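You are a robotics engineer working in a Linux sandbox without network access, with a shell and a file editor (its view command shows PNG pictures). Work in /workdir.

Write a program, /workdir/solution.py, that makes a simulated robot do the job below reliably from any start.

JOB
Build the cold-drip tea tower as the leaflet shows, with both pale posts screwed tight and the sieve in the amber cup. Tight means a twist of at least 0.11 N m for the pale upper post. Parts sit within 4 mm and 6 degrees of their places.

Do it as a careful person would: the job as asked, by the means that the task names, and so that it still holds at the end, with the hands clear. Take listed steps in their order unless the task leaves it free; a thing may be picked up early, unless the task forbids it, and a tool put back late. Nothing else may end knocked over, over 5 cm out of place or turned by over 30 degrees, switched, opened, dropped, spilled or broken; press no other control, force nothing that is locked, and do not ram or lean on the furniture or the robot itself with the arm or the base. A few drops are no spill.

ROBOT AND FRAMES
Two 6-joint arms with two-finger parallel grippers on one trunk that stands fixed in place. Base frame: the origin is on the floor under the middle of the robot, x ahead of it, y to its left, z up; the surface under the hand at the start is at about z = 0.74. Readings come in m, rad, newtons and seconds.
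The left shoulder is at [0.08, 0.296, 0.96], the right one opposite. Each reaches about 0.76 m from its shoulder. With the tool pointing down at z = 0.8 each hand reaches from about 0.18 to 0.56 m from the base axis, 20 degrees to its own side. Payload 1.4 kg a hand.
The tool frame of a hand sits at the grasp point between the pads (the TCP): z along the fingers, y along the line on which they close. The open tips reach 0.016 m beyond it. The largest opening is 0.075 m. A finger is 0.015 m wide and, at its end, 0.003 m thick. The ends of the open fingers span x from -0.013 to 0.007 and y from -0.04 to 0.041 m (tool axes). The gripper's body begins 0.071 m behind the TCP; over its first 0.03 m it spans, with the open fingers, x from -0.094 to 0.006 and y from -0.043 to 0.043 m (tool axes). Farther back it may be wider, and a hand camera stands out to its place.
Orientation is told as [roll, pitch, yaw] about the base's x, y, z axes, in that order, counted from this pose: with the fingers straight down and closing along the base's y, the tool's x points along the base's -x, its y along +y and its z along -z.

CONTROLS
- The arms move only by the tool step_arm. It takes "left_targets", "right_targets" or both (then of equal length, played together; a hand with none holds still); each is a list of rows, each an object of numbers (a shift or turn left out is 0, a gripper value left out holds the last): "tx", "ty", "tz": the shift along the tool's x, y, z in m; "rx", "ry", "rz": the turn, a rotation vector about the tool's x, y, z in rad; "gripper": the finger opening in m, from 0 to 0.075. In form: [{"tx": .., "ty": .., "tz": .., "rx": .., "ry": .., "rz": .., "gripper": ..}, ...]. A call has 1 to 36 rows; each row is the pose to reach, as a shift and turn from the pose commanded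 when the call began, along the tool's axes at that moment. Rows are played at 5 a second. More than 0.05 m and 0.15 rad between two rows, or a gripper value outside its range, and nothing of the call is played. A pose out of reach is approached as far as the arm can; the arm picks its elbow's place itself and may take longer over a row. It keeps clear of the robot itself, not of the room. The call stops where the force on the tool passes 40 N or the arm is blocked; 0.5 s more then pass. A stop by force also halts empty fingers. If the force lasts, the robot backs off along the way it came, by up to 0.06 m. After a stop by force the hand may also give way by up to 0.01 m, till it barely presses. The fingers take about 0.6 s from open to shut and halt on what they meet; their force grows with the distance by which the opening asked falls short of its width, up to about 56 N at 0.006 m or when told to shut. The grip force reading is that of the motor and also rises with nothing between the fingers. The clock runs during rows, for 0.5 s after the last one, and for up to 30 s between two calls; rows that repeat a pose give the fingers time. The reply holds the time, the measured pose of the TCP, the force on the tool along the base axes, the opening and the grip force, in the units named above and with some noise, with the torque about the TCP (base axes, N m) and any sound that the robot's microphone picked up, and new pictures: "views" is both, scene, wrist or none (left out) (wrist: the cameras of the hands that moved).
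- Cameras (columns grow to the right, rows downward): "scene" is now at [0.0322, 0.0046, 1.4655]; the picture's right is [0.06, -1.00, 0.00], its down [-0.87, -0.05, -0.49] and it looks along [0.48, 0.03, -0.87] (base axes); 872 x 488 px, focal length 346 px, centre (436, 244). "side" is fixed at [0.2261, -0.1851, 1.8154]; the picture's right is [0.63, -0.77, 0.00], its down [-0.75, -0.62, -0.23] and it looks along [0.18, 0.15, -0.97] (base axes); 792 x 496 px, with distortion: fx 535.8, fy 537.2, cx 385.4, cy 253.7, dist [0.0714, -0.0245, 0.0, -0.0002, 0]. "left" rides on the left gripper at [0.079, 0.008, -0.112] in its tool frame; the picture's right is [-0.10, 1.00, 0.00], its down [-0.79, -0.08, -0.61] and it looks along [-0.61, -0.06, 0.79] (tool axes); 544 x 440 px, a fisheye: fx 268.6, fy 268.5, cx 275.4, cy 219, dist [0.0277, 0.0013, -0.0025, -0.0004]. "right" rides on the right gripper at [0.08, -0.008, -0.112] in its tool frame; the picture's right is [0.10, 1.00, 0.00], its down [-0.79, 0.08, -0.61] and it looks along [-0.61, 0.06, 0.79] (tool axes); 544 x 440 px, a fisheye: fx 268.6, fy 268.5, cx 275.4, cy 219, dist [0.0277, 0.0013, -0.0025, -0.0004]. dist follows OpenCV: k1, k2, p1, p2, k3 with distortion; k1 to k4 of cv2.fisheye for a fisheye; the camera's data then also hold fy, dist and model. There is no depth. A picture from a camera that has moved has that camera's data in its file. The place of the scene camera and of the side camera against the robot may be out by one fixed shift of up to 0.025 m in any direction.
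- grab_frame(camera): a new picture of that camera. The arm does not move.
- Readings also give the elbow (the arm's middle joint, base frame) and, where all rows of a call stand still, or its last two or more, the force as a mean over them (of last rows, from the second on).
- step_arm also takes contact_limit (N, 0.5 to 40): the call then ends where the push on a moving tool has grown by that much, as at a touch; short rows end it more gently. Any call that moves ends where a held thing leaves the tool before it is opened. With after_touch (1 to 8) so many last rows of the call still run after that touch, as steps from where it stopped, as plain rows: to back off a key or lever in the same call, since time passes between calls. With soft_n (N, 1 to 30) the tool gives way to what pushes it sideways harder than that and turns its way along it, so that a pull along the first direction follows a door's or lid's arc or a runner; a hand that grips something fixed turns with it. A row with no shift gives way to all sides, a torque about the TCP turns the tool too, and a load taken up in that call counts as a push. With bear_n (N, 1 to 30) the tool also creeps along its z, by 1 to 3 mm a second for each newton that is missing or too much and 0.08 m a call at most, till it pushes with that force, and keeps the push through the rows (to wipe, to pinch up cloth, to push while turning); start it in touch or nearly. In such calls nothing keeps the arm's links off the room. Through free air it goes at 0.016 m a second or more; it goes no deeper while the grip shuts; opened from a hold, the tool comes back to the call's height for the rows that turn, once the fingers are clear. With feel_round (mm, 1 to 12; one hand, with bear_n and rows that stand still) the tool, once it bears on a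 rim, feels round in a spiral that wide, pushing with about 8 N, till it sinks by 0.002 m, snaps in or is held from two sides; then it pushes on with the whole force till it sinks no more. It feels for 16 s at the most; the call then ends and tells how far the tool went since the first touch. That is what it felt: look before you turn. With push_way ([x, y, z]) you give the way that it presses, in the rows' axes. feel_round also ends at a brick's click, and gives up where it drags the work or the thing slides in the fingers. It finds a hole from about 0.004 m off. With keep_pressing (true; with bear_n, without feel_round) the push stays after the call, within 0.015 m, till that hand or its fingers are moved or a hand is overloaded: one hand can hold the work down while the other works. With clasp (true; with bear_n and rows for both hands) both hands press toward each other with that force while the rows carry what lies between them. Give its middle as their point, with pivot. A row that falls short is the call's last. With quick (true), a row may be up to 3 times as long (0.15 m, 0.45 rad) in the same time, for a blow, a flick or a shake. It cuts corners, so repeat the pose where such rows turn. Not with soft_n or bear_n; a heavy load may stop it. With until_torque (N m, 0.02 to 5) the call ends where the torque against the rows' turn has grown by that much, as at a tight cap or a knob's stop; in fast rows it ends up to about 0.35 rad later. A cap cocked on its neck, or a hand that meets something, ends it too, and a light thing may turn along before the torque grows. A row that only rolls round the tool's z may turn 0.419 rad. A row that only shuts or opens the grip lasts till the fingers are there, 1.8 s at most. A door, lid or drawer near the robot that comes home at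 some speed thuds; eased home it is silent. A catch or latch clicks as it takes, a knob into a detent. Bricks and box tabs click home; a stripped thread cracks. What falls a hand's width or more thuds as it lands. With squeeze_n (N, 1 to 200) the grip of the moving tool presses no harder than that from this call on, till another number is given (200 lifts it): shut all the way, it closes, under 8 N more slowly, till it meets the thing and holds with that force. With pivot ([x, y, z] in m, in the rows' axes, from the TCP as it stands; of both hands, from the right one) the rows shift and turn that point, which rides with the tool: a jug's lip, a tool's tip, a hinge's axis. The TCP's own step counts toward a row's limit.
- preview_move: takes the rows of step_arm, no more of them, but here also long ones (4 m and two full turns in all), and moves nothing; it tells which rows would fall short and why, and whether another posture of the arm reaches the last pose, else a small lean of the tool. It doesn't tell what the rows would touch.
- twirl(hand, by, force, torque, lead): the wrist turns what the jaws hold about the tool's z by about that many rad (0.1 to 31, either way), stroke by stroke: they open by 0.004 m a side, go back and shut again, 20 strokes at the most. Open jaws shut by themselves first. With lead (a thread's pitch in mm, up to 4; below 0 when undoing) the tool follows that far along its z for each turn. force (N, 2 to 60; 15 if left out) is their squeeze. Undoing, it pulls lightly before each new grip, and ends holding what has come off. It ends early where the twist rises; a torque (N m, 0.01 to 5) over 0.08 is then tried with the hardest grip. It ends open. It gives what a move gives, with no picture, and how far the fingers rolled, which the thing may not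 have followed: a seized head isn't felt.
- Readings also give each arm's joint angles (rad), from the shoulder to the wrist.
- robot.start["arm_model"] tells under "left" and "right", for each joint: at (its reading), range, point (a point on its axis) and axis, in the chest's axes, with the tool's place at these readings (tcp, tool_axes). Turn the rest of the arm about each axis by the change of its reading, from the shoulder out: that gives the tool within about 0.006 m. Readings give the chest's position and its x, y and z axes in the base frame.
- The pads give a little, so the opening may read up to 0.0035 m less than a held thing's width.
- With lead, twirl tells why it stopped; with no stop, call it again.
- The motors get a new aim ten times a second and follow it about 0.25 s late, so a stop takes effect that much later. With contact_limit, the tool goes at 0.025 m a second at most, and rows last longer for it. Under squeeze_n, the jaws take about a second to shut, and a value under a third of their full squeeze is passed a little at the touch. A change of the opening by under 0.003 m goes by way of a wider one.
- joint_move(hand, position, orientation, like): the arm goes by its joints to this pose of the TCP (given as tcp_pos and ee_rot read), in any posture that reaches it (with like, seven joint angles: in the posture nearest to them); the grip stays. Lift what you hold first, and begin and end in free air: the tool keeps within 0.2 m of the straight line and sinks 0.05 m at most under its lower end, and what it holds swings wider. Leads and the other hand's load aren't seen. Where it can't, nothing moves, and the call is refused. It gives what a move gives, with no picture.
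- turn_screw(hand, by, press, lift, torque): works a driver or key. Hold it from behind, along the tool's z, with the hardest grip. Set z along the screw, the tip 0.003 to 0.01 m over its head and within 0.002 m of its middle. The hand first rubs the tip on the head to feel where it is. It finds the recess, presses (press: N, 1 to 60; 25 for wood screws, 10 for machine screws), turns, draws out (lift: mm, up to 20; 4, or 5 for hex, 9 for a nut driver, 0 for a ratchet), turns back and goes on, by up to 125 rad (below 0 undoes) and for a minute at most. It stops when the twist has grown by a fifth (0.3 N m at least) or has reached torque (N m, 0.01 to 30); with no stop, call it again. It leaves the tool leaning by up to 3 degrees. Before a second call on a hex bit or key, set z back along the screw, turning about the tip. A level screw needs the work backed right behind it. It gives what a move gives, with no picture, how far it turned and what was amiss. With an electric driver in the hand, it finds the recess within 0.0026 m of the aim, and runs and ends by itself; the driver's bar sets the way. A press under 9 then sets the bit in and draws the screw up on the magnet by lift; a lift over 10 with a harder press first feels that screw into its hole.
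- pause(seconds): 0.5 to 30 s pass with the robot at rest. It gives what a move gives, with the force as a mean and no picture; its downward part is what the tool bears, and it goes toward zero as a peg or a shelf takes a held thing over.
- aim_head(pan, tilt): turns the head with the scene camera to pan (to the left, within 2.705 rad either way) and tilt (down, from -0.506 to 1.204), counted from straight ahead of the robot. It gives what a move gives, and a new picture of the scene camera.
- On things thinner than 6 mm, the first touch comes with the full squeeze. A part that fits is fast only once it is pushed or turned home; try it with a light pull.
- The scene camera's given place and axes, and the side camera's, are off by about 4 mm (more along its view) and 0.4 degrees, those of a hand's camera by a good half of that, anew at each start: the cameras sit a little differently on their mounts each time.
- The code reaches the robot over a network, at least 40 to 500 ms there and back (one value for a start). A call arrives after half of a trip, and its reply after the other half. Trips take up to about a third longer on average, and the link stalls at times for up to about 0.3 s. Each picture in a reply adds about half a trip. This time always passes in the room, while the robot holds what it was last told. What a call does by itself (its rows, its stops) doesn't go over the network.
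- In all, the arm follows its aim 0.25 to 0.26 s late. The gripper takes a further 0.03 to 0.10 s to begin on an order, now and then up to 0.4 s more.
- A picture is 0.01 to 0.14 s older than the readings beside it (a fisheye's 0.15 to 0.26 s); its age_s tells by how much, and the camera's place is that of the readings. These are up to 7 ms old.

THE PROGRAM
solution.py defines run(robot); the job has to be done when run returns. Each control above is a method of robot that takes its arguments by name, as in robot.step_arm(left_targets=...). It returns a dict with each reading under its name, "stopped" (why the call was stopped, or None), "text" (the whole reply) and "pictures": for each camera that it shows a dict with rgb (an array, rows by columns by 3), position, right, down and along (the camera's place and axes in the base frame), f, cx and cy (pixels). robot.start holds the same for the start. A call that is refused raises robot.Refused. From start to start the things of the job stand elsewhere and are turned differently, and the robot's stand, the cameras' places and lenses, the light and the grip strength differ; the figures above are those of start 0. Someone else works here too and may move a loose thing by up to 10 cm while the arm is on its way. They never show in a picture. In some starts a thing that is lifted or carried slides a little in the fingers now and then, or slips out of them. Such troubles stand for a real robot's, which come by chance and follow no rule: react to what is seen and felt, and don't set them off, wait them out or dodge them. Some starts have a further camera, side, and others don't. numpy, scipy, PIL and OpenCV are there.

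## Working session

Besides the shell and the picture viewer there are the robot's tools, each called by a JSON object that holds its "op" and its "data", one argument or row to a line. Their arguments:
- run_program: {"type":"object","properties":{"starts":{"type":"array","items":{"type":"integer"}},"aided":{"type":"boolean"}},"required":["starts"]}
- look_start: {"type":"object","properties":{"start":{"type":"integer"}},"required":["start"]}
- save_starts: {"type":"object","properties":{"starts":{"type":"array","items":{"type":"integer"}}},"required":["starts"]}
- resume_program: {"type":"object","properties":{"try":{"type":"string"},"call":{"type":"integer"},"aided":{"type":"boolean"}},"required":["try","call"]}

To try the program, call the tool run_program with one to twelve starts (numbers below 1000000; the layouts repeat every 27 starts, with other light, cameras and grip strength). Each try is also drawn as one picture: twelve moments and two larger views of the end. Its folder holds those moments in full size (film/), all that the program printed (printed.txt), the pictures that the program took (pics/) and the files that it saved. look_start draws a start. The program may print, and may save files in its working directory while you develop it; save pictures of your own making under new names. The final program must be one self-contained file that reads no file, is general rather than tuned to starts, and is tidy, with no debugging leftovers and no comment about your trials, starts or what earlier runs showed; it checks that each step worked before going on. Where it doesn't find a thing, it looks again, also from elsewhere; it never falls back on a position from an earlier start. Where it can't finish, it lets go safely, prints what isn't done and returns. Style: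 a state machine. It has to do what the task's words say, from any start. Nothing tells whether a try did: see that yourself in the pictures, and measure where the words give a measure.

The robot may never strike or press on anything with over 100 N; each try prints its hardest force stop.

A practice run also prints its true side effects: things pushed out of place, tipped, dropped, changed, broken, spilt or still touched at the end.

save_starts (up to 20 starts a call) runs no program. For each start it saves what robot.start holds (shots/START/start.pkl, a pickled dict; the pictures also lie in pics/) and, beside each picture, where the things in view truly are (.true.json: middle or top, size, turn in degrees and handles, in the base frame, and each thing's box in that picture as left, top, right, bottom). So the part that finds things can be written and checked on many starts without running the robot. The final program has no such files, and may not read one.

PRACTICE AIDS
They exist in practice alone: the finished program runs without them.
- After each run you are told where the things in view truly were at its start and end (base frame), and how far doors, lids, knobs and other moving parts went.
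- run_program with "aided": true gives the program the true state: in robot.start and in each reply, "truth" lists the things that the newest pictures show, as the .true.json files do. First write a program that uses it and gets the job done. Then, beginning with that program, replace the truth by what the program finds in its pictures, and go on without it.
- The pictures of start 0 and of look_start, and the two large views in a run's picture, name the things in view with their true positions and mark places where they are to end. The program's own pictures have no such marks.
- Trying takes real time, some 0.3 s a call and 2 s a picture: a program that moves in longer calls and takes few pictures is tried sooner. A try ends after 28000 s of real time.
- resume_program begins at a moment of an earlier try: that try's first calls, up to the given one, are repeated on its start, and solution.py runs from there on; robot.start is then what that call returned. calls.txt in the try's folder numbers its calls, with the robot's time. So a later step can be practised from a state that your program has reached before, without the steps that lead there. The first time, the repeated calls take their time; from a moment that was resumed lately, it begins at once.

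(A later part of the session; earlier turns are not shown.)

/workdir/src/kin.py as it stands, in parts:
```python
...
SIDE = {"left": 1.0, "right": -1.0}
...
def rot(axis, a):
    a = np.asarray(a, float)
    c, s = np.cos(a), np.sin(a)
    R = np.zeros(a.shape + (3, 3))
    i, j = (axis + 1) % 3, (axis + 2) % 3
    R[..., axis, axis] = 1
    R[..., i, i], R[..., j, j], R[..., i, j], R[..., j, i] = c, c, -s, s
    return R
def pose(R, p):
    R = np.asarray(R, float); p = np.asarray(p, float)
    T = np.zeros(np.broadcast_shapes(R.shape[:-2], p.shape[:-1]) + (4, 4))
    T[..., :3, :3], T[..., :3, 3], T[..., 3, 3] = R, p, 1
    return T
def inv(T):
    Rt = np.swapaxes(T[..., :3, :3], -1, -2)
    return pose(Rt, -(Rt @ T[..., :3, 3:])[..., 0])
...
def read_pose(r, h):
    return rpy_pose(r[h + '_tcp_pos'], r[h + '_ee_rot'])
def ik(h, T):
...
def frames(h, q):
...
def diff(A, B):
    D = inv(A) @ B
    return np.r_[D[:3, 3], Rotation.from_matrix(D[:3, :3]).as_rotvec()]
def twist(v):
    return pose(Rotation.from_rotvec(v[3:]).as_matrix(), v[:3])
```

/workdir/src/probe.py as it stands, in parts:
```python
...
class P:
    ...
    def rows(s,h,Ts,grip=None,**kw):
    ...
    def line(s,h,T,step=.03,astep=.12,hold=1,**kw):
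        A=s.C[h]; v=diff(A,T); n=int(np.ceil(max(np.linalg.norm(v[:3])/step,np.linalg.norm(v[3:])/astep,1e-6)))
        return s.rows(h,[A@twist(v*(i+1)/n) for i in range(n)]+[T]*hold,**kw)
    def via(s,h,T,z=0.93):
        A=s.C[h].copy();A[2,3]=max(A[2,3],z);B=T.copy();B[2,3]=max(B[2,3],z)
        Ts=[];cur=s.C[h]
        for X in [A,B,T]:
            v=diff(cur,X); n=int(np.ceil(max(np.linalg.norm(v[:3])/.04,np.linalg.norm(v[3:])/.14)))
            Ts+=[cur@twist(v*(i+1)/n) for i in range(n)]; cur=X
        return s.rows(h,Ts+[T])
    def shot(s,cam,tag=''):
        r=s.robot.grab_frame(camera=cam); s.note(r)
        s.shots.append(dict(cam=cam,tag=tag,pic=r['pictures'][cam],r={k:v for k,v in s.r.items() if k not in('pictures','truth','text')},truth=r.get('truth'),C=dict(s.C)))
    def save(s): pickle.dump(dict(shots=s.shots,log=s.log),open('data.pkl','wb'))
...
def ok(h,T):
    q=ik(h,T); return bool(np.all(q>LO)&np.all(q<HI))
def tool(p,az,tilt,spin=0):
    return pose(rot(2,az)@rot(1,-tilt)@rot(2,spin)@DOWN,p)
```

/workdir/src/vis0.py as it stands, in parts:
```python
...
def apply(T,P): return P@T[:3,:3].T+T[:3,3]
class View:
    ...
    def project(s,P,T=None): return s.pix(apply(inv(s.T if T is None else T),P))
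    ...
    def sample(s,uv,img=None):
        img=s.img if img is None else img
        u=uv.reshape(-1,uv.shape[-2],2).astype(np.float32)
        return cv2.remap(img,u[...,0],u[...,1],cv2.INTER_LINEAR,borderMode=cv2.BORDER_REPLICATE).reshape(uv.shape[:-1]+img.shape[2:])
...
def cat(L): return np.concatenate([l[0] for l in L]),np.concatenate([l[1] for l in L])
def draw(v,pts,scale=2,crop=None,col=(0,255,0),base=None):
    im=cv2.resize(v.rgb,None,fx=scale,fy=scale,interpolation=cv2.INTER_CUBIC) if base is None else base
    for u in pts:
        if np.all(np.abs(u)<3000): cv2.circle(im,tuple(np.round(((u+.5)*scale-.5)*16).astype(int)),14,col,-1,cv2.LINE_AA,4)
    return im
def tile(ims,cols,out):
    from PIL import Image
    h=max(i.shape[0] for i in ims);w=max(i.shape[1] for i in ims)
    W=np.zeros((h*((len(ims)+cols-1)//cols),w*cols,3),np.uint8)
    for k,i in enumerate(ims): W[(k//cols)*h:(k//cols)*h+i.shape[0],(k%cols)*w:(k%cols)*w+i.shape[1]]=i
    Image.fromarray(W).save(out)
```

View /workdir/tmp/m.png

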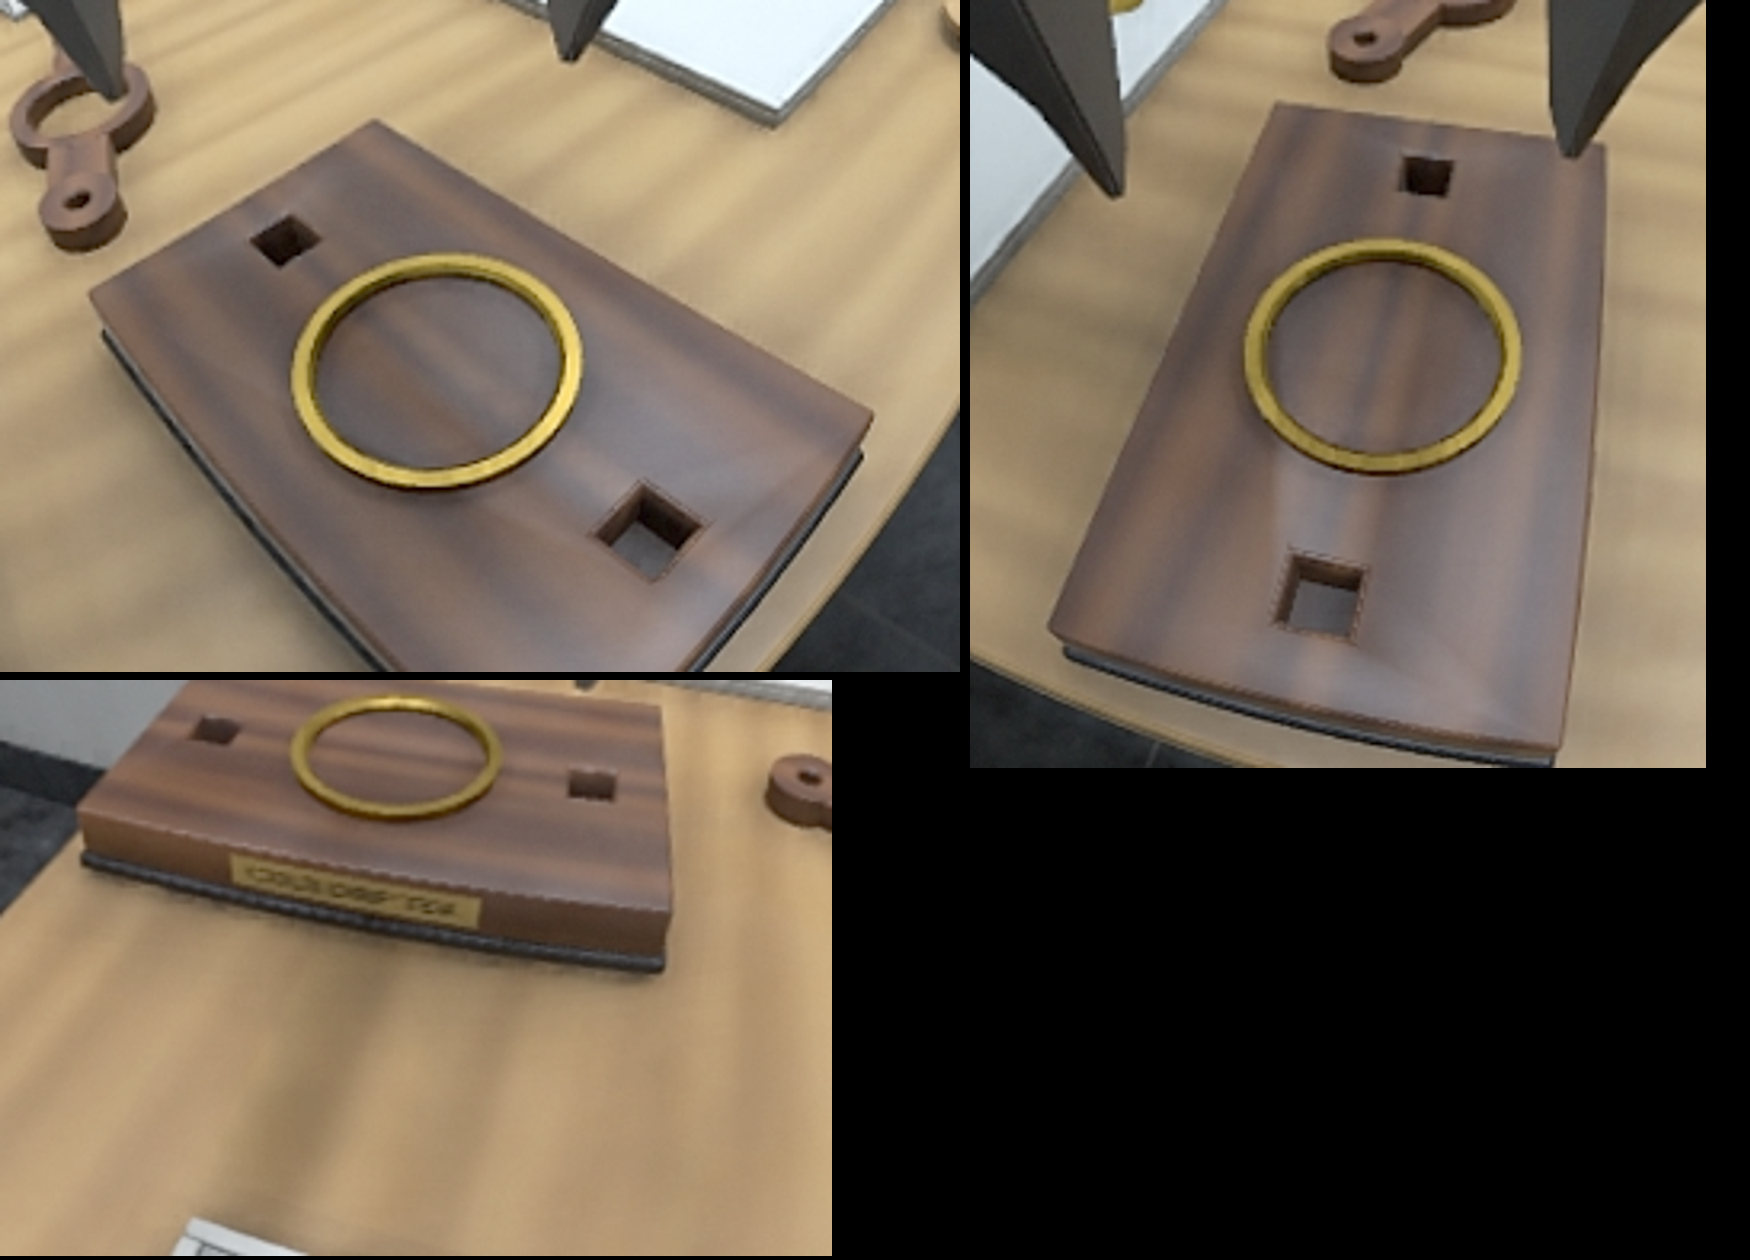

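```bash
cd /workdir; cat > src/ba.py <<'E'
# offline parametric bundle adjustment on edges
from vis0 import *
from scipy.optimize import least_squares
def prep(v):
    v.img=cv2.GaussianBlur(v.rgb.astype(np.float32),(0,0),0.6)
    v.free=np.ones(v.rgb.shape[:2],np.uint8)
def normals(v,Tc,P,D):
    u=v.project(P,Tc); d=v.project(P+1e-4*D,Tc)-u; L=np.linalg.norm(d,axis=1,keepdims=True)+1e-12; d/=L
    return u,d,np.c_[-d[:,1],d[:,0]]
def search(v,u,d,n,L,W=None):
    s=np.arange(-L-1,L+1.01,0.5)
    uv=u[:,None,None]+s[None,:,None,None]*n[:,None,None]+np.array([-1.,0,1])[None,None,:,None]*d[:,None,None]
    I=v.sample(uv.reshape(len(u),-1,2)).reshape(len(u),len(s),3,3).mean(2)
    G=I[:,2:]-I[:,:-2]; s=s[1:-1]
    g=np.linalg.norm(G,axis=-1)
    if W is not None:
        sg=(G*W[:,None]).sum(-1); g=np.where((np.abs(W).sum(1)>0)[:,None],np.maximum(sg,0),g)
    pk=(g[:,1:-1]>=g[:,:-2])&(g[:,1:-1]>g[:,2:])
    sc=np.where(pk,np.sqrt(g[:,1:-1])*np.exp(-.5*(s[1:-1]/(L*.7))**2),0)
    k=sc.argmax(1)+1; i=np.arange(len(u))
    a,b,c=g[i,k-1],g[i,k],g[i,k+1]
    off=s[k]+0.5*0.5*(a-c)/np.minimum(a-2*b+c,-1e-6)
    H,Wd=v.rgb.shape[:2]
    w=(sc.max(1)>0)*np.clip((b-3)/12,0,1)*(u[:,0]>3)*(u[:,0]<Wd-4)*(u[:,1]>3)*(u[:,1]<H-4)
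    w=w*(v.sample(u[None],v.free)[0]>0)
    return np.where(w>0,off,0),w
def ba(views,model,par,free,Ls=(12,8,5,3,2,1.5,1.5),camsig=(0.01,0.05),verbose=True,parsig=0.003,fixcam=False):
    """model(par,eye)->P,D,W(out dir colour),O(outward 3d dir) in world; views have .Tc"""
    for L in Ls:
        H=np.zeros((len(free),len(free)));b=np.zeros(len(free));keep=[];rs=[]
        for v in views:
            eye=v.Tc[:3,3]
            P,D,W,O,vis=model(par,eye)
            u,d,n=normals(v,v.Tc,P,D)
            sg=np.sign(((v.project(P+1e-4*O,v.Tc)-u)*n).sum(1)); sg[sg==0]=1; n*=sg[:,None]
            off,w=search(v,u,d,n,L,W); w=w*vis
            Jc=np.stack([((v.project(P,v.Tc@twist(e*1e-5))-u)*n).sum(1)/1e-5 for e in np.eye(6)],1)
            Jp=np.zeros((len(P),len(free)))
            for j,k in enumerate(free):
                p2=dict(par);p2[k]+=1e-5; Jp[:,j]=((v.project(model(p2,eye)[0],v.Tc)-u)*n).sum(1)/1e-5
            pri=np.diag(1/np.array([camsig[0]]*3+[camsig[1]]*3)**2)*(1e8 if fixcam else 1); r0=diff(v.Tc,v.T0)
            x=np.zeros(6)
            for it in range(6):
                r=off-Jc@x; ww=w/(1+(r/max(.4,L*(.5 if it<2 else .2)))**2)**2/.5**2/3
                Hc=Jc.T@(ww[:,None]*Jc)+pri; bc=Jc.T@(ww*off)+pri@r0; x=np.linalg.solve(Hc,bc)
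            Hcp=Jc.T@(ww[:,None]*Jp); Hi=np.linalg.inv(Hc)
            H+=Jp.T@(ww[:,None]*Jp)-Hcp.T@Hi@Hcp; b+=Jp.T@(ww*off)-Hcp.T@Hi@bc
            keep.append((Hi,bc,Hcp)); v.cov=Hi; v.u=u[w>0]; v.res=r[w>0]; v.inl=(np.abs(r[w>0])<1).mean() if (w>0).any() else 0; rs.append(r[w>.5])
        dp=np.linalg.solve(H+np.eye(len(free))/parsig**2,b) if L<=5 and free else np.zeros(len(free))
        for j,k in enumerate(free): par[k]+=dp[j]
        for v,(Hi,bc,Hcp) in zip(views,keep): v.Tc=v.Tc@twist(Hi@(bc-Hcp@dp))
        if verbose: print(L,'med',np.median(np.abs(np.concatenate(rs))).round(3))
    if free and verbose:
        sd=np.sqrt(np.diag(np.linalg.inv(H+np.eye(len(free))/parsig**2)))
        print(' '.join(f'{k}={par[k]*1000:.2f}({s*1000:.2f})' for k,s in zip(free,sd)))
    return par
LUM=np.ones(3)/3**.5; YEL=np.array([.65,.65,-.4])
def fseg(a,b,n):
    a,b=np.array(a,float),np.array(b,float); t=(np.arange(n)+.5)/n; return a+t[:,None]*(b-a),np.tile((b-a)/np.linalg.norm(b-a),(n,1))
def frect(hx,hy,z,c,n):
    P=np.array([[hx,-hy,z],[hx,hy,z],[-hx,hy,z],[-hx,-hy,z]])+[c[0],c[1],0]
    p,d=cat([fseg(P[i],P[(i+1)%4],n) for i in range(4)]); return p,d,np.cross(d,[0,0,1])
def fcirc(r,z,c,n):
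    a=np.arange(n)*2*np.pi/n; o=np.c_[np.cos(a),np.sin(a),0*a]
    return o*r+[c[0],c[1],z],np.c_[-np.sin(a),np.cos(a),0*a],o
class Acc:
    def __init__(s,T,eye): s.T=T; s.eye=apply(inv(T),eye); s.L=[]
    def add(s,pdo,W,face=0,out=1):
        p,d,o=pdo; f=((s.eye-p)*o).sum(1)/np.linalg.norm(s.eye-p,axis=1)
        vis=np.ones(len(p)) if face==0 else (f*face>0.02)*1.
        R=s.T[:3,:3]; s.L.append((apply(s.T,p),d@R.T,np.tile(W,(len(p),1)),out*o@R.T,vis))
    def wall(s,r0,z0,r1,z1,c=(0,0),n=8,W=np.zeros(3)):
        e=s.eye[:2]-c; dist=np.linalg.norm(e); k=(r1-r0)/(z1-z0); re=r0+k*(s.eye[2]-z0)
        for sg in (1,-1):
            a=np.arctan2(e[1],e[0])+sg*np.arccos(np.clip(re/dist,-1,1)); o=np.array([np.cos(a),np.sin(a),0])
            p,d=fseg(o*r0+[c[0],c[1],z0],o*r1+[c[0],c[1],z1],n); s.add((p,d,np.tile(o,(n,1))),W)
    def get(s): return [np.concatenate([l[i] for l in s.L]) for i in range(5)]
def plinth(A,p):
    A.add(frect(p['tx'],p['ty'],p['tz'],(0,0),24),LUM,-1)
    A.add(frect(p['bx'],p['by'],p['bz0'],(0,0),24),LUM,1)
    A.add(fcirc(p['ro'],p['rz'],(0,0),48),-YEL,-1)
    A.add(fcirc(p['ro'],p['tz'],(0,0),48),-YEL,1)
    A.add(fcirc(p['ri'],p['rz2'],(0,0),48),YEL,1)
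    for s in (1,-1):
        A.add(frect(p['sh'],p['sh'],p['sz'],(s*p['sx'],0),5),LUM,-1)
def board(A,p):
    A.add(frect(p['hx'],p['hy'],p['hz'],(0,0),30),-LUM,-1)
E
cat > an3.py <<'E'
import sys;sys.path.insert(0,'src')
from ba import *
import pickle
np.set_printoptions(precision=1,suppress=True,linewidth=200,floatmode='fixed')
D=pickle.load(open(sys.argv[1]+'/data.pkl','rb'))['shots']
tr={t['name']:t for t in D[0]['truth']}
t=tr['tower plinth']; T=pose(rot(2,np.radians(t['yaw'])),t['centre'][:2]+[0.74])
par=dict(tx=.086,ty=.053,tz=.026,bx=.088,by=.055,bz0=0.,ro=.033,ri=.029,rz=.03,rz2=.03,sh=.0075,sz=.026,sx=.062,hx=.135,hy=.1,hz=.011)
for i,n in enumerate(['post board','glassware board']):
    par.update({f'x{i}':tr[n]['centre'][0],f'y{i}':tr[n]['centre'][1],f'a{i}':np.radians(tr[n]['yaw'])/10})
def model(p,eye):
    A=Acc(T,eye); plinth(A,p); L=A.L
    if useb:
      for i in range(2):
        B=Acc(pose(rot(2,p[f'a{i}']*10),[p[f'x{i}'],p[f'y{i}'],.74]),eye); board(B,p); L+=B.L
    return A.get()
V=[]
for s in D:
    if s['cam']=='scene': continue
    v=View(s['pic']); prep(v); v.T0=v.T.copy(); v.Tc=v.T.copy(); v.s=s; V.append(v)
for h in SIDE:
    m=np.max([v.rgb.max(2) for v in V if v.s['cam']==h],0)<125
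    for v in V:
        if v.s['cam']==h: v.free=1-cv2.dilate(m.astype(np.uint8),np.ones((9,9)))
useb=False
ba(V,model,par,['tx','ty','tz','ro','ri','rz2','sh','sz','sx'],Ls=(14,10,6,4,3,2))
useb=True
ba(V,model,par,['tx','ty','tz','ro','ri','rz2','sh','sz','sx','x0','y0','a0','x1','y1','a1','hz','bx','by'],Ls=(8,5,4,3,2,1.5,1.5))
ims=[draw(v,v.u,1)[::-1,::-1][100:,40:-40] for v in V[::4]]
tile(ims,4,'tmp/m.png')
pickle.dump([dict(cam=v.s['cam'],r=v.s['r'],T0=v.T0,Tc=v.Tc,cov=v.cov,inl=v.inl,C=v.s['C']) for v in V],open(sys.argv[1]+'/cams.pkl','wb'))
for v in V:
    h=v.s['cam']; Tt=read_pose(v.s['r'],h); Te=v.Tc@inv(v.T0)@Tt
    print(h,'%.2f'%v.inl,'q',np.degrees(ik(h,Tt)).round().astype(int),'tcp err',(Te[:3,3]-Tt[:3,3])*1000,'rot',np.degrees(diff(Tt,Te)[3:]),'dq',np.degrees(ik(h,Te)-ik(h,Tt)),'sd %.2f'%np.degrees(np.sqrt(np.diag(v.cov))[3:]).max())
E
python3 an3.py runs/006_start3
```

```text
14 med 0.288
10 med 0.262
6 med 0.244
4 med 0.221
3 med 0.149
2 med 0.124
tx=86.89(0.11) ty=53.12(0.11) tz=24.52(0.20) ro=32.85(0.08) ri=29.73(0.10) rz2=28.42(0.28) sh=8.07(0.10) sz=23.79(0.21) sx=62.70(0.09)
8 med 0.243
5 med 0.212
4 med 0.178
3 med 0.159
2 med 0.144
1.5 med 0.135
1.5 med 0.134
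tx=85.54(0.16) ty=52.78(0.12) tz=23.91(0.17) ro=32.35(0.09) ri=29.25(0.11) rz2=28.32(0.26) sh=7.98(0.09) sz=23.73(0.22) sx=61.68(0.14) x0=405.62(0.23) y0=281.45(0.32) a0=-166.33(0.12) x1=417.03(0.30) y1=-256.27(0.51) a1=-156.49(0.14) hz=7.88(0.31) bx=87.10(0.19) by=53.75(0.13)
left 0.95 q [-42  16 103  56 -11 -76] tcp err [-0.6 -3.6 -4.1] rot [0.2 1.1 1.5] dq [-1.1  0.8 -0.0 -0.5  1.1 -0.5] sd 0.24
left 0.93 q [-57  26  98  55  27  90] tcp err [ 4.4  2.0 -4.3] rot [-1.2 -1.3  1.9] dq [ 0.1  1.8 -1.5  0.9  1.3 -1.4] sd 0.18
left 0.93 q [-24  16  97  61 -31 -75] tcp err [ 0.6 -3.6 -1.7] rot [0.2 0.7 1.6] dq [-0.9  0.4 -0.3 -0.2  0.7 -0.8] sd 0.21
left 1.00 q [-49  25  81  70   6  49] tcp err [ 5.0  0.4 -6.4] rot [-0.8 -0.4  1.7] dq [ 0.1  1.4 -0.6 -0.4  0.8 -1.8] sd 0.15
left 0.97 q [-47  23 104  48  12  70] tcp err [ 2.6  0.1 -4.5] rot [-1.1 -1.0  2.1] dq [-0.4  1.6 -1.3  0.5  1.4 -1.5] sd 0.13
left 0.92 q [-47  20 108  48   3  37] tcp err [ 3.0  1.2 -4.5] rot [-0.5 -0.6  2.0] dq [-0.1  0.6  0.2 -1.0  0.8 -2.0] sd 0.19
left 0.99 q [-49  24 100  48  -3 -11] tcp err [ 2.6 -0.1 -5.2] rot [-1.1 -0.2  1.6] dq [-0.4  0.3  0.8 -1.6  1.1 -1.2] sd 0.23
left 0.98 q [-27  13  97  68 -23 -91] tcp err [-0.4 -1.8 -4.5] rot [ 0.1 -0.1  1.8] dq [-0.3 -0.1  1.1 -1.1 -0.1 -1.6] sd 0.19
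left 0.99 q [-40  14  96  63  -6 -50] tcp err [ 0.6 -1.7 -5.2] rot [-0.1 -0.2  1.8] dq [-0.3  0.0  1.2 -1.4 -0.0 -1.5] sd 0.20
left 0.95 q [-32 -10 122  46 -24 -58] tcp err [ 2.6 -1.6 -4.5] rot [ 0.5 -0.1  1.9] dq [ 0.0  0.9  0.2 -0.7 -0.3 -2.1] sd 0.19
left 0.94 q [-29 -26 141  32 -23 -26] tcp err [ 3.2 -3.9 -2.7] rot [-0.1  0.6  2.0] dq [-1.3  1.5 -0.4 -0.9  1.1 -1.1] sd 0.14
left 0.98 q [-39  26  90  65 -17 -74] tcp err [-0.3 -2.9 -3.5] rot [0.2 0.7 1.5] dq [-0.7  0.6 -0.0 -0.3  0.6 -0.9] sd 0.24
left 0.91 q [-42  24  95  61  -9 -71] tcp err [ 1.4 -1.5 -4.1] rot [0.2 0.3 1.7] dq [-0.2  0.7  0.0 -0.4  0.2 -1.5] sd 0.24
left 0.99 q [-42  -3 130  27 -13 -42] tcp err [ 3.4 -0.2 -3.4] rot [0.4 0.2 2.0] dq [ 0.3  1.0 -0.2 -0.4 -0.3 -2.4] sd 0.14
left 0.93 q [-46   9 106  53   2  19] tcp err [ 2.6  0.4 -5.6] rot [-0.5 -0.7  1.9] dq [-0.2  0.2  1.1 -1.8  0.7 -1.7] sd 0.24
left 1.00 q [-47  25  68  83   4  33] tcp err [ 3.8 -1.8 -6.6] rot [-1.0 -0.3  1.8] dq [-0.4  1.2 -0.3 -0.7  1.0 -1.4] sd 0.19
left 0.98 q [-52  31  73  74  -2 -68] tcp err [ 0.8  0.4 -8.1] rot [-0.3 -0.0  1.6] dq [ 0.0 -0.5  2.6 -2.4  0.1 -1.6] sd 0.35
left 0.96 q [-41  15 112  42 -24 -72] tcp err [ 0.6 -1.8 -4.2] rot [0.3 0.2 2.0] dq [-0.3  0.7  0.1 -0.5  0.1 -1.8] sd 0.14
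left 0.98 q [-48  18  96  62 -10 -77] tcp err [ 1.2 -0.5 -5.9] rot [-0.0 -0.1  1.7] dq [ 0.1  0.2  1.2 -1.4 -0.1 -1.8] sd 0.20
left 1.00 q [-55  29  89  64   1 -84] tcp err [ 0.1  0.4 -6.5] rot [-0.1 -0.0  1.4] dq [ 0.0 -0.0  1.6 -1.6 -0.0 -1.4] sd 0.24
left 0.93 q [-50  15 114  29  13  18] tcp err [ 2.7 -0.5 -4.5] rot [-0.4 -0.5  2.2] dq [-0.3  0.8  0.3 -1.3  0.7 -2.1] sd 0.17
left 0.98 q [-41   4 130  21 -14 -42] tcp err [ 2.4 -1.0 -3.3] rot [0.3 0.2 2.1] dq [-0.0  1.0 -0.3 -0.3 -0.1 -2.2] sd 0.14
right 0.98 q [50 27 70 77  2 19] tcp err [-0.7 -2.2 -5.4] rot [ 0.1 -0.4 -3.8] dq [ 0.3 -1.3  3.2 -2.2  0.0  3.6] sd 0.21
right 0.99 q [ 47  32  70  79   1 -77] tcp err [ 4.5 -2.8 -6.0] rot [ 1.1 -0.0 -3.8] dq [-0.5  2.1 -1.9  0.9 -0.3  4.3] sd 0.20
right 0.78 q [50 16 94 52  0  0] tcp err [ 4.6 -2.7 -5.1] rot [-0.3  0.9 -3.8] dq [-0.5  1.2 -0.5  0.2  0.4  4.3] sd 0.21
right 0.94 q [50 32 78 61  0 -6] tcp err [ 4.7 -2.0 -4.4] rot [ 0.0  0.7 -3.8] dq [-0.3  1.3 -1.0  0.5  0.1  4.1] sd 0.18
right 0.94 q [ 55   7 106  44  -5 -16] tcp err [ 4.7 -2.6 -5.0] rot [-0.3  1.1 -4.2] dq [-0.6  1.3 -0.6  0.2  0.7  4.7] sd 0.19
right 0.92 q [ 55  25 101  45  -4  -4] tcp err [ 3.9 -2.8 -4.1] rot [-0.2  0.4 -4.0] dq [-0.4  0.7  0.1 -0.4  0.3  4.3] sd 0.21
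right 0.96 q [ 37 -15 128  42  17  45] tcp err [ 3.0 -1.7 -6.4] rot [-1.0 -0.3 -3.9] dq [-1.0  0.7  0.9 -0.8  1.4  5.0] sd 0.20
right 0.96 q [59 30 69 80  1 67] tcp err [ 1.8 -3.6 -5.6] rot [-0.3 -0.8 -3.7] dq [-0.7 -1.3  3.2 -1.8  0.9  4.4] sd 0.28
right 0.91 q [ 54  27  76  75  -8 -81] tcp err [ 1.4  0.4 -5.9] rot [ 1.7 -0.7 -4.2] dq [ 0.4  2.6 -2.6  1.6 -1.0  3.6] sd 0.32
right 0.97 q [48 26 85 64  6 47] tcp err [ 0.5 -1.7 -5.0] rot [-0.4 -0.4 -3.6] dq [-0.2 -0.5  1.8 -1.2  0.6  3.8] sd 0.20
right 0.92 q [51 16 97 51 13 47] tcp err [ 3.2 -2.1 -4.8] rot [-0.7  0.4 -3.5] dq [-0.4  0.6  0.3  0.1  0.2  4.0] sd 0.25
right 0.93 q [50 22 93 53 11 49] tcp err [ 1.3 -0.3 -3.8] rot [-0.9  0.4 -3.7] dq [-0.0  0.6 -0.1  0.4  0.3  3.9] sd 0.23
right 0.96 q [ 35 -17 140  25  24  42] tcp err [ 4.4 -2.1 -5.7] rot [-1.1 -0.2 -3.8] dq [-1.2  1.4  0.3 -0.6  1.5  5.2] sd 0.19
right 0.98 q [54 34 79 65  0  9] tcp err [ 2.3 -2.2 -4.6] rot [-0.2 -0.1 -3.8] dq [-0.1 -0.1  1.2 -1.1  0.3  4.0] sd 0.28
right 0.95 q [48 24 74 72  5 31] tcp err [ 1.6  1.5 -4.3] rot [-0.5  0.8 -3.8] dq [ 0.4  1.0 -0.5  0.4 -0.1  3.6] sd 0.24
right 0.98 q [ 50  42  62  80   0 -11] tcp err [ 5.0 -0.4 -4.7] rot [-0.1  0.5 -3.7] dq [-0.2  1.6 -1.5  0.4  0.1  4.0] sd 0.21
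right 0.99 q [52 39 71 69  1 34] tcp err [ 3.7 -1.4 -4.1] rot [-0.6  0.5 -3.5] dq [-0.3  0.8 -0.3  0.3  0.2  3.8] sd 0.42
right 0.97 q [51 16 87 63  2 10] tcp err [ 2.9 -2.6 -6.9] rot [-0.8  0.1 -4.5] dq [-0.4  0.1  1.5 -1.2  0.8  5.0] sd 0.22
right 0.89 q [ 37   9 115  40  31  78] tcp err [-0.5 -2.0 -3.2] rot [-0.0 -0.2 -3.3] dq [-0.3 -0.5  1.5 -0.9  0.3  3.7] sd 0.15
right 0.94 q [ 33  19 109  44  29  64] tcp err [ 1.0  0.4 -1.7] rot [-0.8 -0.1 -3.4] dq [-0.1  0.5 -0.3  0.6  0.4  3.8] sd 0.15
right 0.88 q [27 16 97 61 36 79] tcp err [-2.3 -0.0 -5.3] rot [ 0.4 -0.8 -3.3] dq [-0.1 -1.2  3.0 -2.4  0.7  3.0] sd 0.24
right 0.98 q [47 31 64 81  7 48] tcp err [ 0.1  2.0 -3.2] rot [-0.5  0.5 -3.7] dq [ 0.5  0.5  0.1  0.1 -0.1  3.3] sd 0.24
```

View /workdir/tmp/m.png

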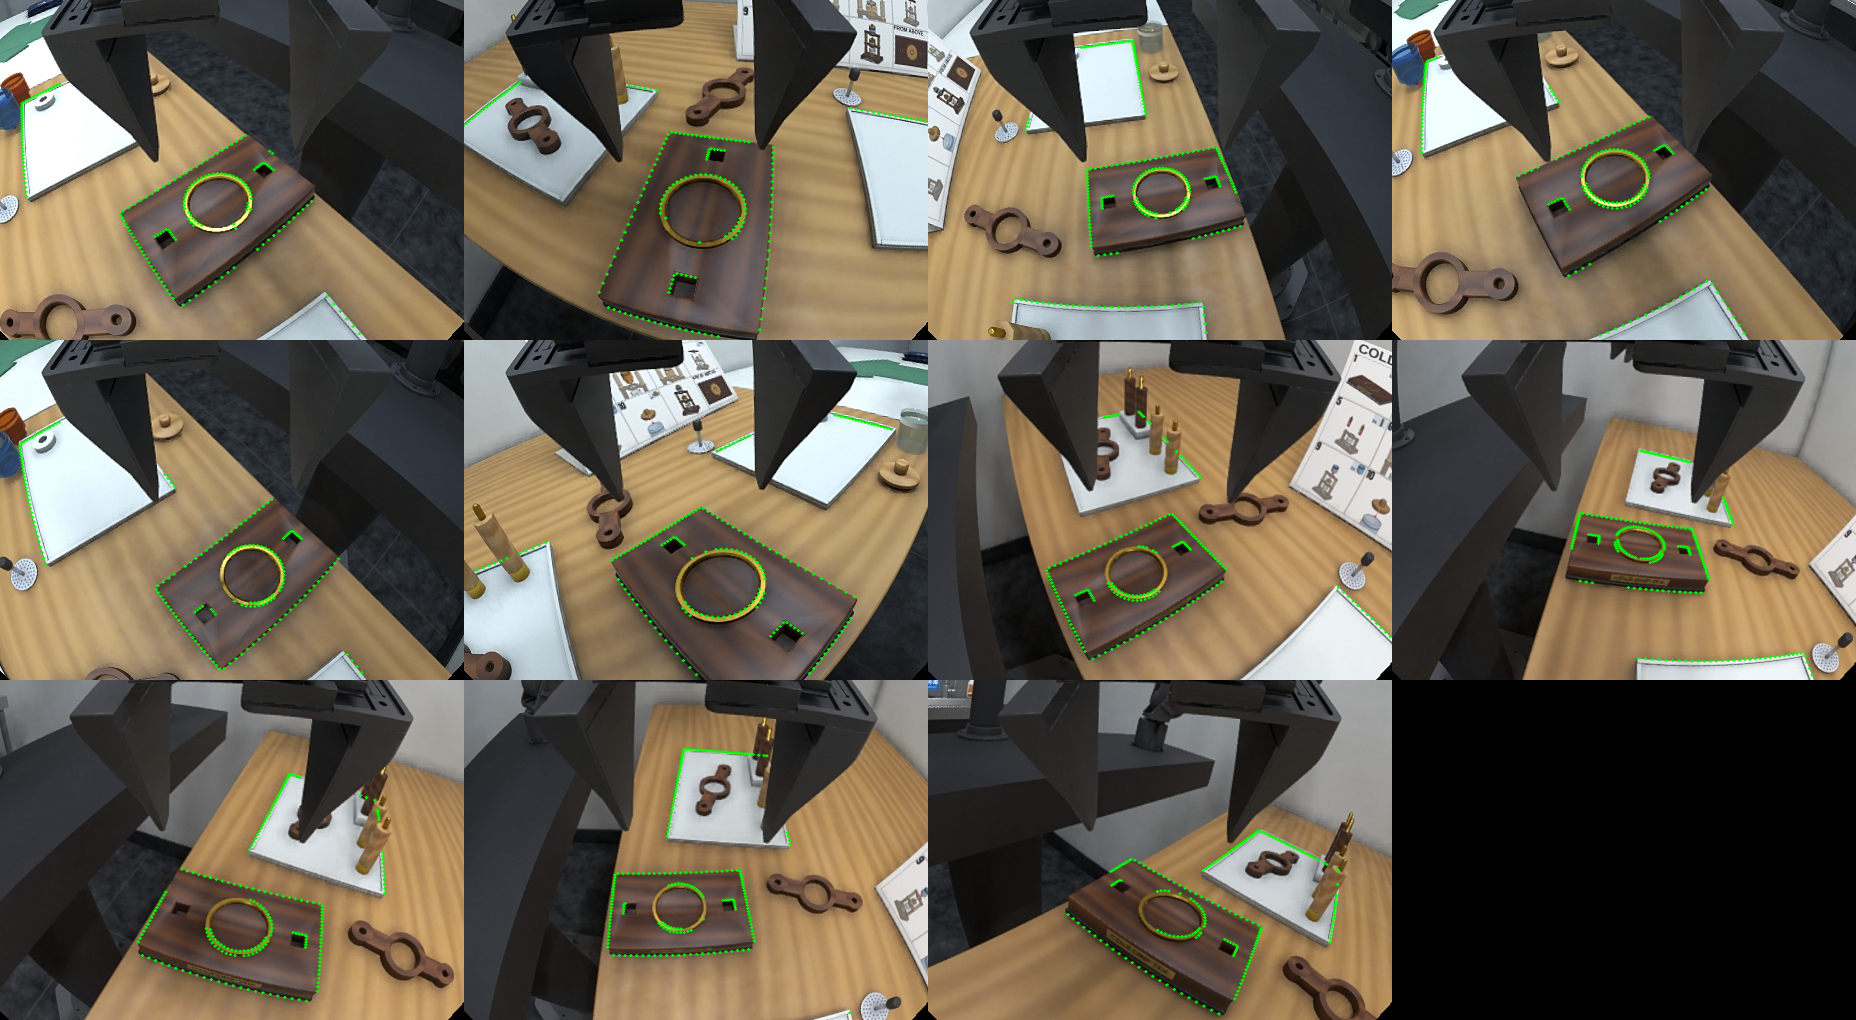

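```bash
cd /workdir; sed -i 's/<125$/<125; m[:190]=0/' an3.py; sed -i "s/^par=dict(tx=.086,ty=.053,tz=.026,bx=.088,by=.055,bz0=0.,ro=.033,ri=.029,rz=.03,rz2=.03,sh=.0075,sz=.026,sx=.062,hx=.135,hy=.1,hz=.011)/par=dict(tx=.0855,ty=.053,tz=.025,bx=.0875,by=.054,bz0=0.,ro=.0324,ri=.0292,rz=.03,rz2=.029,sh=.008,sz=.0245,sx=.062,hx=.135,hy=.1,hz=.009)/" an3.py; for s in 3 5 12 17; do python3 an3.py runs/006_start$s | grep -v "^left\|^right\|med" | tail -1; done
cat > an4.py <<'E'
import sys;sys.path.insert(0,'src')
from ba import *
import pickle
np.set_printoptions(precision=2,suppress=True,linewidth=200,floatmode='fixed')
def grav(h,q):
    F=frames(h,q); ax=[2,1,1,1,0,2]
    com=[(F[1],[0,0,.132],1.47),(F[2],[.12,0,.05],.98),(F[3],[0,0,-.05],.47),(F[4],[0,0,-.02],.4),(F[5],[0.0,0,-.08],.7)]
    tau=np.zeros(6)
    for j in range(1,6):
        for k,(T,c,m) in enumerate(com):
            if k+1>=j: tau[j]+=F[j][:3,ax[j]]@np.cross(apply(T,np.array(c))-F[j][:3,3],[0,0,-9.81*m])
    return tau
for run in sys.argv[1:]:
  D=pickle.load(open(run+'/cams.pkl','rb'))
  for h in SIDE:
    S=[d for d in D if d['cam']==h and d['inl']>.8]
    for d in S:
        d['Tt']=read_pose(d['r'],h); d['q']=ik(h,d['Tt']); d['X']=inv(d['Tt'])@d['T0']; d['tau']=grav(h,d['q']); d['W']=np.linalg.cholesky(np.linalg.inv(d['cov']+np.diag([2e-4]*3+[1e-3]*3)**2)).T
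        d['lag']=np.tanh((ik(h,d['C'][h])-d['q'])/0.003)
    for mode in [0,1,2,3]:
        def err(x,d):
            q=d['q']+x[:6]+(mode>0)*x[6:12]*d['tau']+(mode==2)*x[24:30]*d['lag']+(mode==3)*x[24:30]*np.tanh(d['tau']/np.array([1,.5,.5,.1,.1,.03]))
            return diff(twist(x[18:24])@fk(h,q)@d['X']@twist(x[12:18]),d['Tc'])
        def f(x): return np.r_[np.concatenate([d['W']@err(x,d) for d in S]),x[:6]/.05,x[6:12]/.02,x[12:15]/.002,x[15:18]/.005,x[18:21]/.001,x[21:24]/[.001,.001,.005],x[24:30]/.01]
        o=least_squares(f,np.zeros(30),loss='soft_l1',x_scale=.001); x=o.x
        E=np.array([err(x,d) for d in S])
        tcp=np.array([ (twist(e)@inv(d['X']))[:3,3]-inv(d['X'])[:3,3] for e,d in zip(E,S)])
        print(run[-7:],h,len(S),mode,'cost %.0f'%o.cost,'tcp',tcp.std(0)*1000,'rot',np.degrees(E[:,3:].std(0)),'off',np.degrees(x[:6]),'\n      comp',np.degrees(x[7:12]),'he',x[12:15]*1000,np.degrees(x[15:18]),'bl',np.degrees(x[24:30]) if mode>1 else '')
E
python3 an4.py runs/006_start3 runs/006_start5
```

```text
tx=85.20(0.15) ty=52.47(0.11) tz=23.95(0.16) ro=32.07(0.08) ri=29.21(0.09) rz2=28.01(0.19) sh=7.89(0.08) sz=23.57(0.19) sx=61.52(0.12) x0=405.48(0.22) y0=281.03(0.29) a0=-166.16(0.12) x1=416.71(0.29) y1=-255.88(0.46) a1=-156.27(0.13) hz=7.21(0.27) bx=86.87(0.18) by=53.64(0.12)
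tx=85.93(0.15) ty=53.11(0.11) tz=23.22(0.16) ro=32.31(0.08) ri=29.33(0.09) rz2=28.56(0.19) sh=8.01(0.09) sz=23.09(0.20) sx=61.94(0.12) x0=405.80(0.25) y0=349.13(0.33) a0=-149.74(0.15) x1=413.99(0.23) y1=-208.59(0.30) a1=-157.55(0.11) hz=8.75(0.25) bx=87.29(0.17) by=54.11(0.12)
tx=84.67(0.18) ty=51.79(0.14) tz=25.92(0.23) ro=32.67(0.07) ri=29.63(0.09) rz2=29.05(0.22) sh=7.62(0.14) sz=24.45(0.28) sx=62.08(0.12) x0=380.38(0.24) y0=283.64(0.33) a0=-162.58(0.11) x1=415.80(0.19) y1=-259.88(0.26) a1=-157.17(0.08) hz=10.19(0.25) bx=87.60(0.16) by=54.66(0.10)
_start3 left 22 0 cost 139 tcp [0.82 1.04 0.88] rot [0.25 0.32 0.16] off [ 0.47  0.05  0.54 -0.15  0.39 -1.94] 
      comp [ 0.00 -0.00  0.00  0.00 -0.00] he [-1.45 -3.14  3.57] [-0.69  0.10  0.18] bl 
_start3 left 22 1 cost 129 tcp [0.82 0.87 0.72] rot [0.24 0.35 0.16] off [ 0.53 -0.94 -0.74 -0.30  0.39 -1.91] 
      comp [ 0.08  0.33 -0.02  0.22 -0.00] he [-1.46 -3.31  3.82] [-0.69  0.10  0.18] bl 
_start3 left 22 2 cost 124 tcp [0.77 0.84 0.74] rot [0.23 0.34 0.17] off [ 0.47 -0.91 -1.06 -0.26  0.44 -1.90] 
      comp [ 0.09  0.37  0.03 -0.15  0.00] he [-1.43 -3.72  3.95] [-0.70  0.10  0.18] bl [-0.02  0.00 -0.03  0.00 -0.07  0.02]
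_start3 left 22 3 cost 126 tcp [0.81 0.86 0.73] rot [0.23 0.35 0.15] off [ 0.54 -1.03 -0.63 -0.16  0.40 -1.92] 
      comp [ 0.10  0.30  0.18 -0.33 -0.00] he [-1.50 -3.83  4.25] [-0.77  0.11  0.20] bl [-0.00 -0.04 -0.02 -0.06  0.20  0.00]
_start3 right 22 0 cost 158 tcp [1.62 1.89 0.98] rot [0.59 0.37 0.19] off [-1.38 -0.32  0.44  0.97  0.60  3.91] 
      comp [0.00 0.00 0.00 0.00 0.00] he [ 3.99 -1.39  1.01] [-0.67 -0.20 -0.55] bl 
_start3 right 22 1 cost 143 tcp [1.65 1.86 1.03] rot [0.54 0.38 0.18] off [-1.66 -0.99 -0.57  0.92  0.70  3.81] 
      comp [ 0.06  0.24  0.53  1.88 -0.00] he [ 4.35 -4.80  4.53] [-0.89 -0.23 -0.71] bl 
_start3 right 22 2 cost 132 tcp [1.58 1.74 1.05] rot [0.53 0.36 0.19] off [-1.72 -1.05  0.96  0.87  0.64  3.85] 
      comp [ 0.07 -0.06  0.83  1.47  0.00] he [ 4.48 -5.16  4.47] [-0.91 -0.21 -0.63] bl [-0.00 -0.10 -0.00  0.00 -0.12 -0.05]
_start3 right 22 3 cost 139 tcp [1.57 1.87 0.96] rot [0.55 0.38 0.18] off [-1.57 -0.70 -0.93  0.91  0.73  3.75] 
      comp [ 0.05  0.29  0.22  1.47 -0.00] he [ 4.15 -4.56  4.49] [-0.90 -0.24 -0.77] bl [-0.00 -0.03 -0.04  0.15  0.14  0.00]
_start5 left 22 0 cost 174 tcp [1.86 0.78 0.89] rot [0.29 0.57 0.23] off [-0.73  0.55 -0.20 -2.11  0.86 -1.51] 
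      comp [-0.00 -0.00 -0.00  0.00  0.00] he [-0.19  2.22 -2.59] [-0.12  0.03  0.05] bl 
_start5 left 22 1 cost 157 tcp [1.63 0.61 0.82] rot [0.24 0.55 0.22] off [-0.82 -1.36  0.45 -1.63  0.88 -1.43] 
      comp [ 0.12 -0.09  1.04  1.93  0.00] he [-0.18 -1.63  0.70] [-0.39  0.05  0.07] bl 
_start5 left 22 2 cost 137 tcp [1.59 0.64 0.70] rot [0.23 0.56 0.21] off [-0.75 -1.32 -0.27 -1.53  0.91 -1.52] 
      comp [ 0.13  0.01  0.93  1.76 -0.00] he [ 0.13 -1.67  0.54] [-0.41  0.01  0.01] bl [ 0.16 -0.01  0.00 -0.06 -0.04 -0.05]
_start5 left 22 3 cost 153 tcp [1.65 0.61 0.85] rot [0.23 0.54 0.21] off [-0.85 -1.33  0.27 -1.44  0.90 -1.42] 
      comp [ 0.13 -0.08  1.16  1.03 -0.00] he [-0.11 -1.96  1.12] [-0.47  0.07  0.09] bl [ 0.00 -0.05  0.01 -0.09  0.29  0.00]
_start5 right 22 0 cost 132 tcp [1.41 0.80 0.86] rot [0.29 0.34 0.14] off [-0.10  0.69  0.56 -1.48 -0.41 -4.06] 
      comp [-0.00 -0.00 -0.00 -0.00  0.00] he [ 2.66  2.21 -0.89] [ 0.16 -0.07 -0.12] bl 
_start5 right 22 1 cost 128 tcp [1.53 0.83 0.86] rot [0.30 0.33 0.14] off [-0.18  0.15  1.13 -1.59 -0.40 -3.89] 
      comp [ 0.02 -0.03 -0.22 -0.55 -0.00] he [ 2.72  2.18 -1.56] [ 0.25 -0.06 -0.11] bl 
_start5 right 22 2 cost 128 tcp [1.52 0.83 0.88] rot [0.31 0.33 0.14] off [-0.13  0.16  1.56 -1.61 -0.43 -3.90] 
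      comp [ 0.02 -0.11 -0.14 -0.49 -0.00] he [ 2.66  2.19 -1.66] [ 0.23 -0.05 -0.10] bl [ 0.01  0.02  0.01  0.02 -0.00  0.02]
_start5 right 22 3 cost 128 tcp [1.52 0.83 0.87] rot [0.30 0.33 0.14] off [-0.16  0.19  1.14 -1.73 -0.40 -3.91] 
      comp [ 0.02 -0.04 -0.25 -0.26  0.00] he [ 2.76  2.29 -1.62] [ 0.26 -0.06 -0.11] bl [ 0.00  0.01  0.04  0.13 -0.08  0.00]Traceback (most recent call last):
  File "/workdir/an3.py", line 10, in <module>
    par.update({f'x{i}':tr[n]['centre'][0],f'y{i}':tr[n]['centre'][1],f'a{i}':np.radians(tr[n]['yaw'])/10})
                        ~~^^^
KeyError: 'glassware board'
```

```bash
cd /workdir
python3 - <<'E'
import pickle,cv2,numpy as np
for s in range(27):
    d=pickle.load(open(f'shots/{s}/start.pkl','rb'));o=[]
    for c in ['left','right','scene']:
        g=cv2.cvtColor(d['pictures'][c]['rgb'],cv2.COLOR_RGB2GRAY).astype(np.float32)
        a=np.hypot(cv2.Sobel(g,-1,1,0),cv2.Sobel(g,-1,0,1));g2=cv2.GaussianBlur(g,(0,0),1.5);b=np.hypot(cv2.Sobel(g2,-1,1,0),cv2.Sobel(g2,-1,0,1))
        m=b>np.percentile(b,99); o.append('%.2f/%3.0f'%(np.median(a[m]/b[m]),g.mean()))
    print(s,*o,end=' | ' if s%3<2 else '\n')
E
```

```text
0 1.47/114 1.50/ 99 2.11/102 | 1 1.49/ 87 1.81/ 97 1.83/ 95 | 2 1.48/ 97 1.43/ 95 2.01/106
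3 1.98/107 1.78/118 2.18/102 | 4 1.66/111 1.74/111 1.79/105 | 5 1.49/111 1.86/113 1.86/ 97
6 1.98/ 90 1.66/103 1.90/ 92 | 7 1.83/100 1.84/ 94 1.84/ 83 | 8 1.74/ 77 1.83/ 95 1.84/ 95
9 1.91/ 90 1.61/111 2.26/110 | 10 1.73/ 96 1.71/101 2.14/ 92 | 11 1.60/ 74 1.62/106 1.81/ 91
12 1.53/ 99 1.62/123 2.01/ 97 | 13 1.89/ 99 1.57/135 1.94/109 | 14 1.97/109 1.76/ 97 2.16/ 95
15 2.01/ 80 1.55/101 2.32/ 91 | 16 1.82/ 91 1.63/ 97 1.98/ 83 | 17 1.62/ 92 1.66/114 2.12/100
18 1.64/103 1.83/ 98 2.17/ 92 | 19 1.64/ 90 1.63/119 1.85/ 88 | 20 1.63/ 89 1.93/ 96 1.99/117
21 1.74/100 1.42/118 2.23/103 | 22 1.65/ 88 1.86/110 1.85/105 | 23 1.64/104 1.65/105 1.89/115
24 1.75/106 1.62/106 1.91/100 | 25 1.65/112 1.51/ 96 2.14/113 | 26 1.59/102 1.51/135 1.90/112
```

```bash
cd /workdir; cat > solution.py <<'E'
import sys; sys.path.insert(0,'/workdir/src')
from probe import *
CORR={'left':np.array([.0025,-.001,-.0045]),'right':np.array([.003,-.002,-.005])}
SPIN={'left':np.radians(1.9),'right':np.radians(-3.9)}
def run(robot):
    p=P(robot)
    home={h:tool([0.22,0.5*SIDE[h],0.98],0.6*SIDE[h],0) for h in SIDE}
    for h in SIDE: p.via(h,home[h])
    def rad(h,c): return np.arctan2(c[1]-0.3*SIDE[h],c[0]-0.06)
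    def observe(h,c,dist=0.0,side=0.07):
        for sp in (np.pi/2*SIDE[h],-np.pi/2*SIDE[h]):
            T=tool([0,0,0],rad(h,c),1.5,sp); T[:3,3]=c-T[:3,:3]@[side,0,dist]
            if ok(h,T): return T
        print('no observe')
    def grasp(h,name,c,z,tilt,az=None,opening=0.075,sq=15):
        az=rad(h,c) if az is None else az
        G=tool(np.array([c[0],c[1],z])-CORR[h],az,tilt,SPIN[h]); print(name,ok(h,G))
        A=G@twist(np.array([0,0,-.05,0,0,0])); p.rows(h,[p.C[h]],grip=opening); p.via(h,A,0.95); p.shot(h,name+' pre'); p.line(h,G,step=.015); p.shot(h,name+' at')
        r=p.rows(h,[G],grip=0.0,squeeze_n=sq); r=p.rows(h,[G]*3)
        print(name,'gap',r[h+'_finger_gap'],r[h+'_grip_force']); 
        U=G.copy();U[2,3]+=.05; p.line(h,U,step=.01); p.shot(h,name+' held'); return G
    def release(h,G,opening=0.075):
        U=G.copy();U[2,3]+=.03; p.via(h,U,0.95); G=G.copy(); G[2,3]+=.001; p.line(h,G,step=.005); p.rows(h,[G]*4,grip=opening); p.line(h,G@twist(np.array([0,0,-.06,0,0,0]))); p.via(h,home[h],.95)
    def present(h,o,name,drop,tilt,spins=(0,)):
        c=np.array([0.40,0.04*SIDE[h],0.96])
        for i,sp in enumerate(spins):
            T=tool(c,rad(h,c)+sp,tilt); print('present',ok(h,T)); p.via(h,T,.96)
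            O=observe(o,c-[0,0,drop]); 
            if i==0: p.via(o,O@twist(np.array([0,0,-.08,0,0,0])),.97)
            p.line(o,O); p.shot(o,name+' shown')
        p.line(o,O@twist(np.array([0,0,-.1,0,0,0]))); p.via(o,home[o],.97)
    # hand geometry
    c=np.array([0.40,-0.06,0.94]); O=observe('left',c+[0,0,.05],0.1,0.08); p.via('left',O,.97)
    for sp in (-1.57,-0.8,0,0.8,1.57):
        p.via('right',tool(c,rad('right',c)+sp,0.0),.94); p.shot('left','hand'); p.shot('scene','hand')
    p.via('left',home['left'],.97)
    for name,c,z,tilt,drop in [('lid',(0.268,-0.238),0.766,0,0.01),('beaker',(0.277,-0.353),0.788,0,0.02),('flask',(0.537,-0.329),0.80,0.3,0.025),('cup',(0.518,-0.415),0.79,0.3,0.02),('sieve',(0.558,-0.134),0.785,0.4,0.02)]:
        G=grasp('right',name,c,z,tilt); present('right','left',name,drop,tilt); release('right',G)
    G=grasp('left','pale',(0.461,0.18),0.815,0,az=np.radians(-5),opening=.05); present('left','right','pale',0.03,0,(0,.8)); release('left',G,.05)
    G=grasp('left','dark',(0.479,0.369),0.835,0,az=np.radians(-5),opening=.05); present('left','right','dark',0.04,0,(0,.4,.8)); 
    U=G.copy();U[2,3]+=.04;p.via('left',U,.96)
    p.save()
E
```

```text
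(no output)
```

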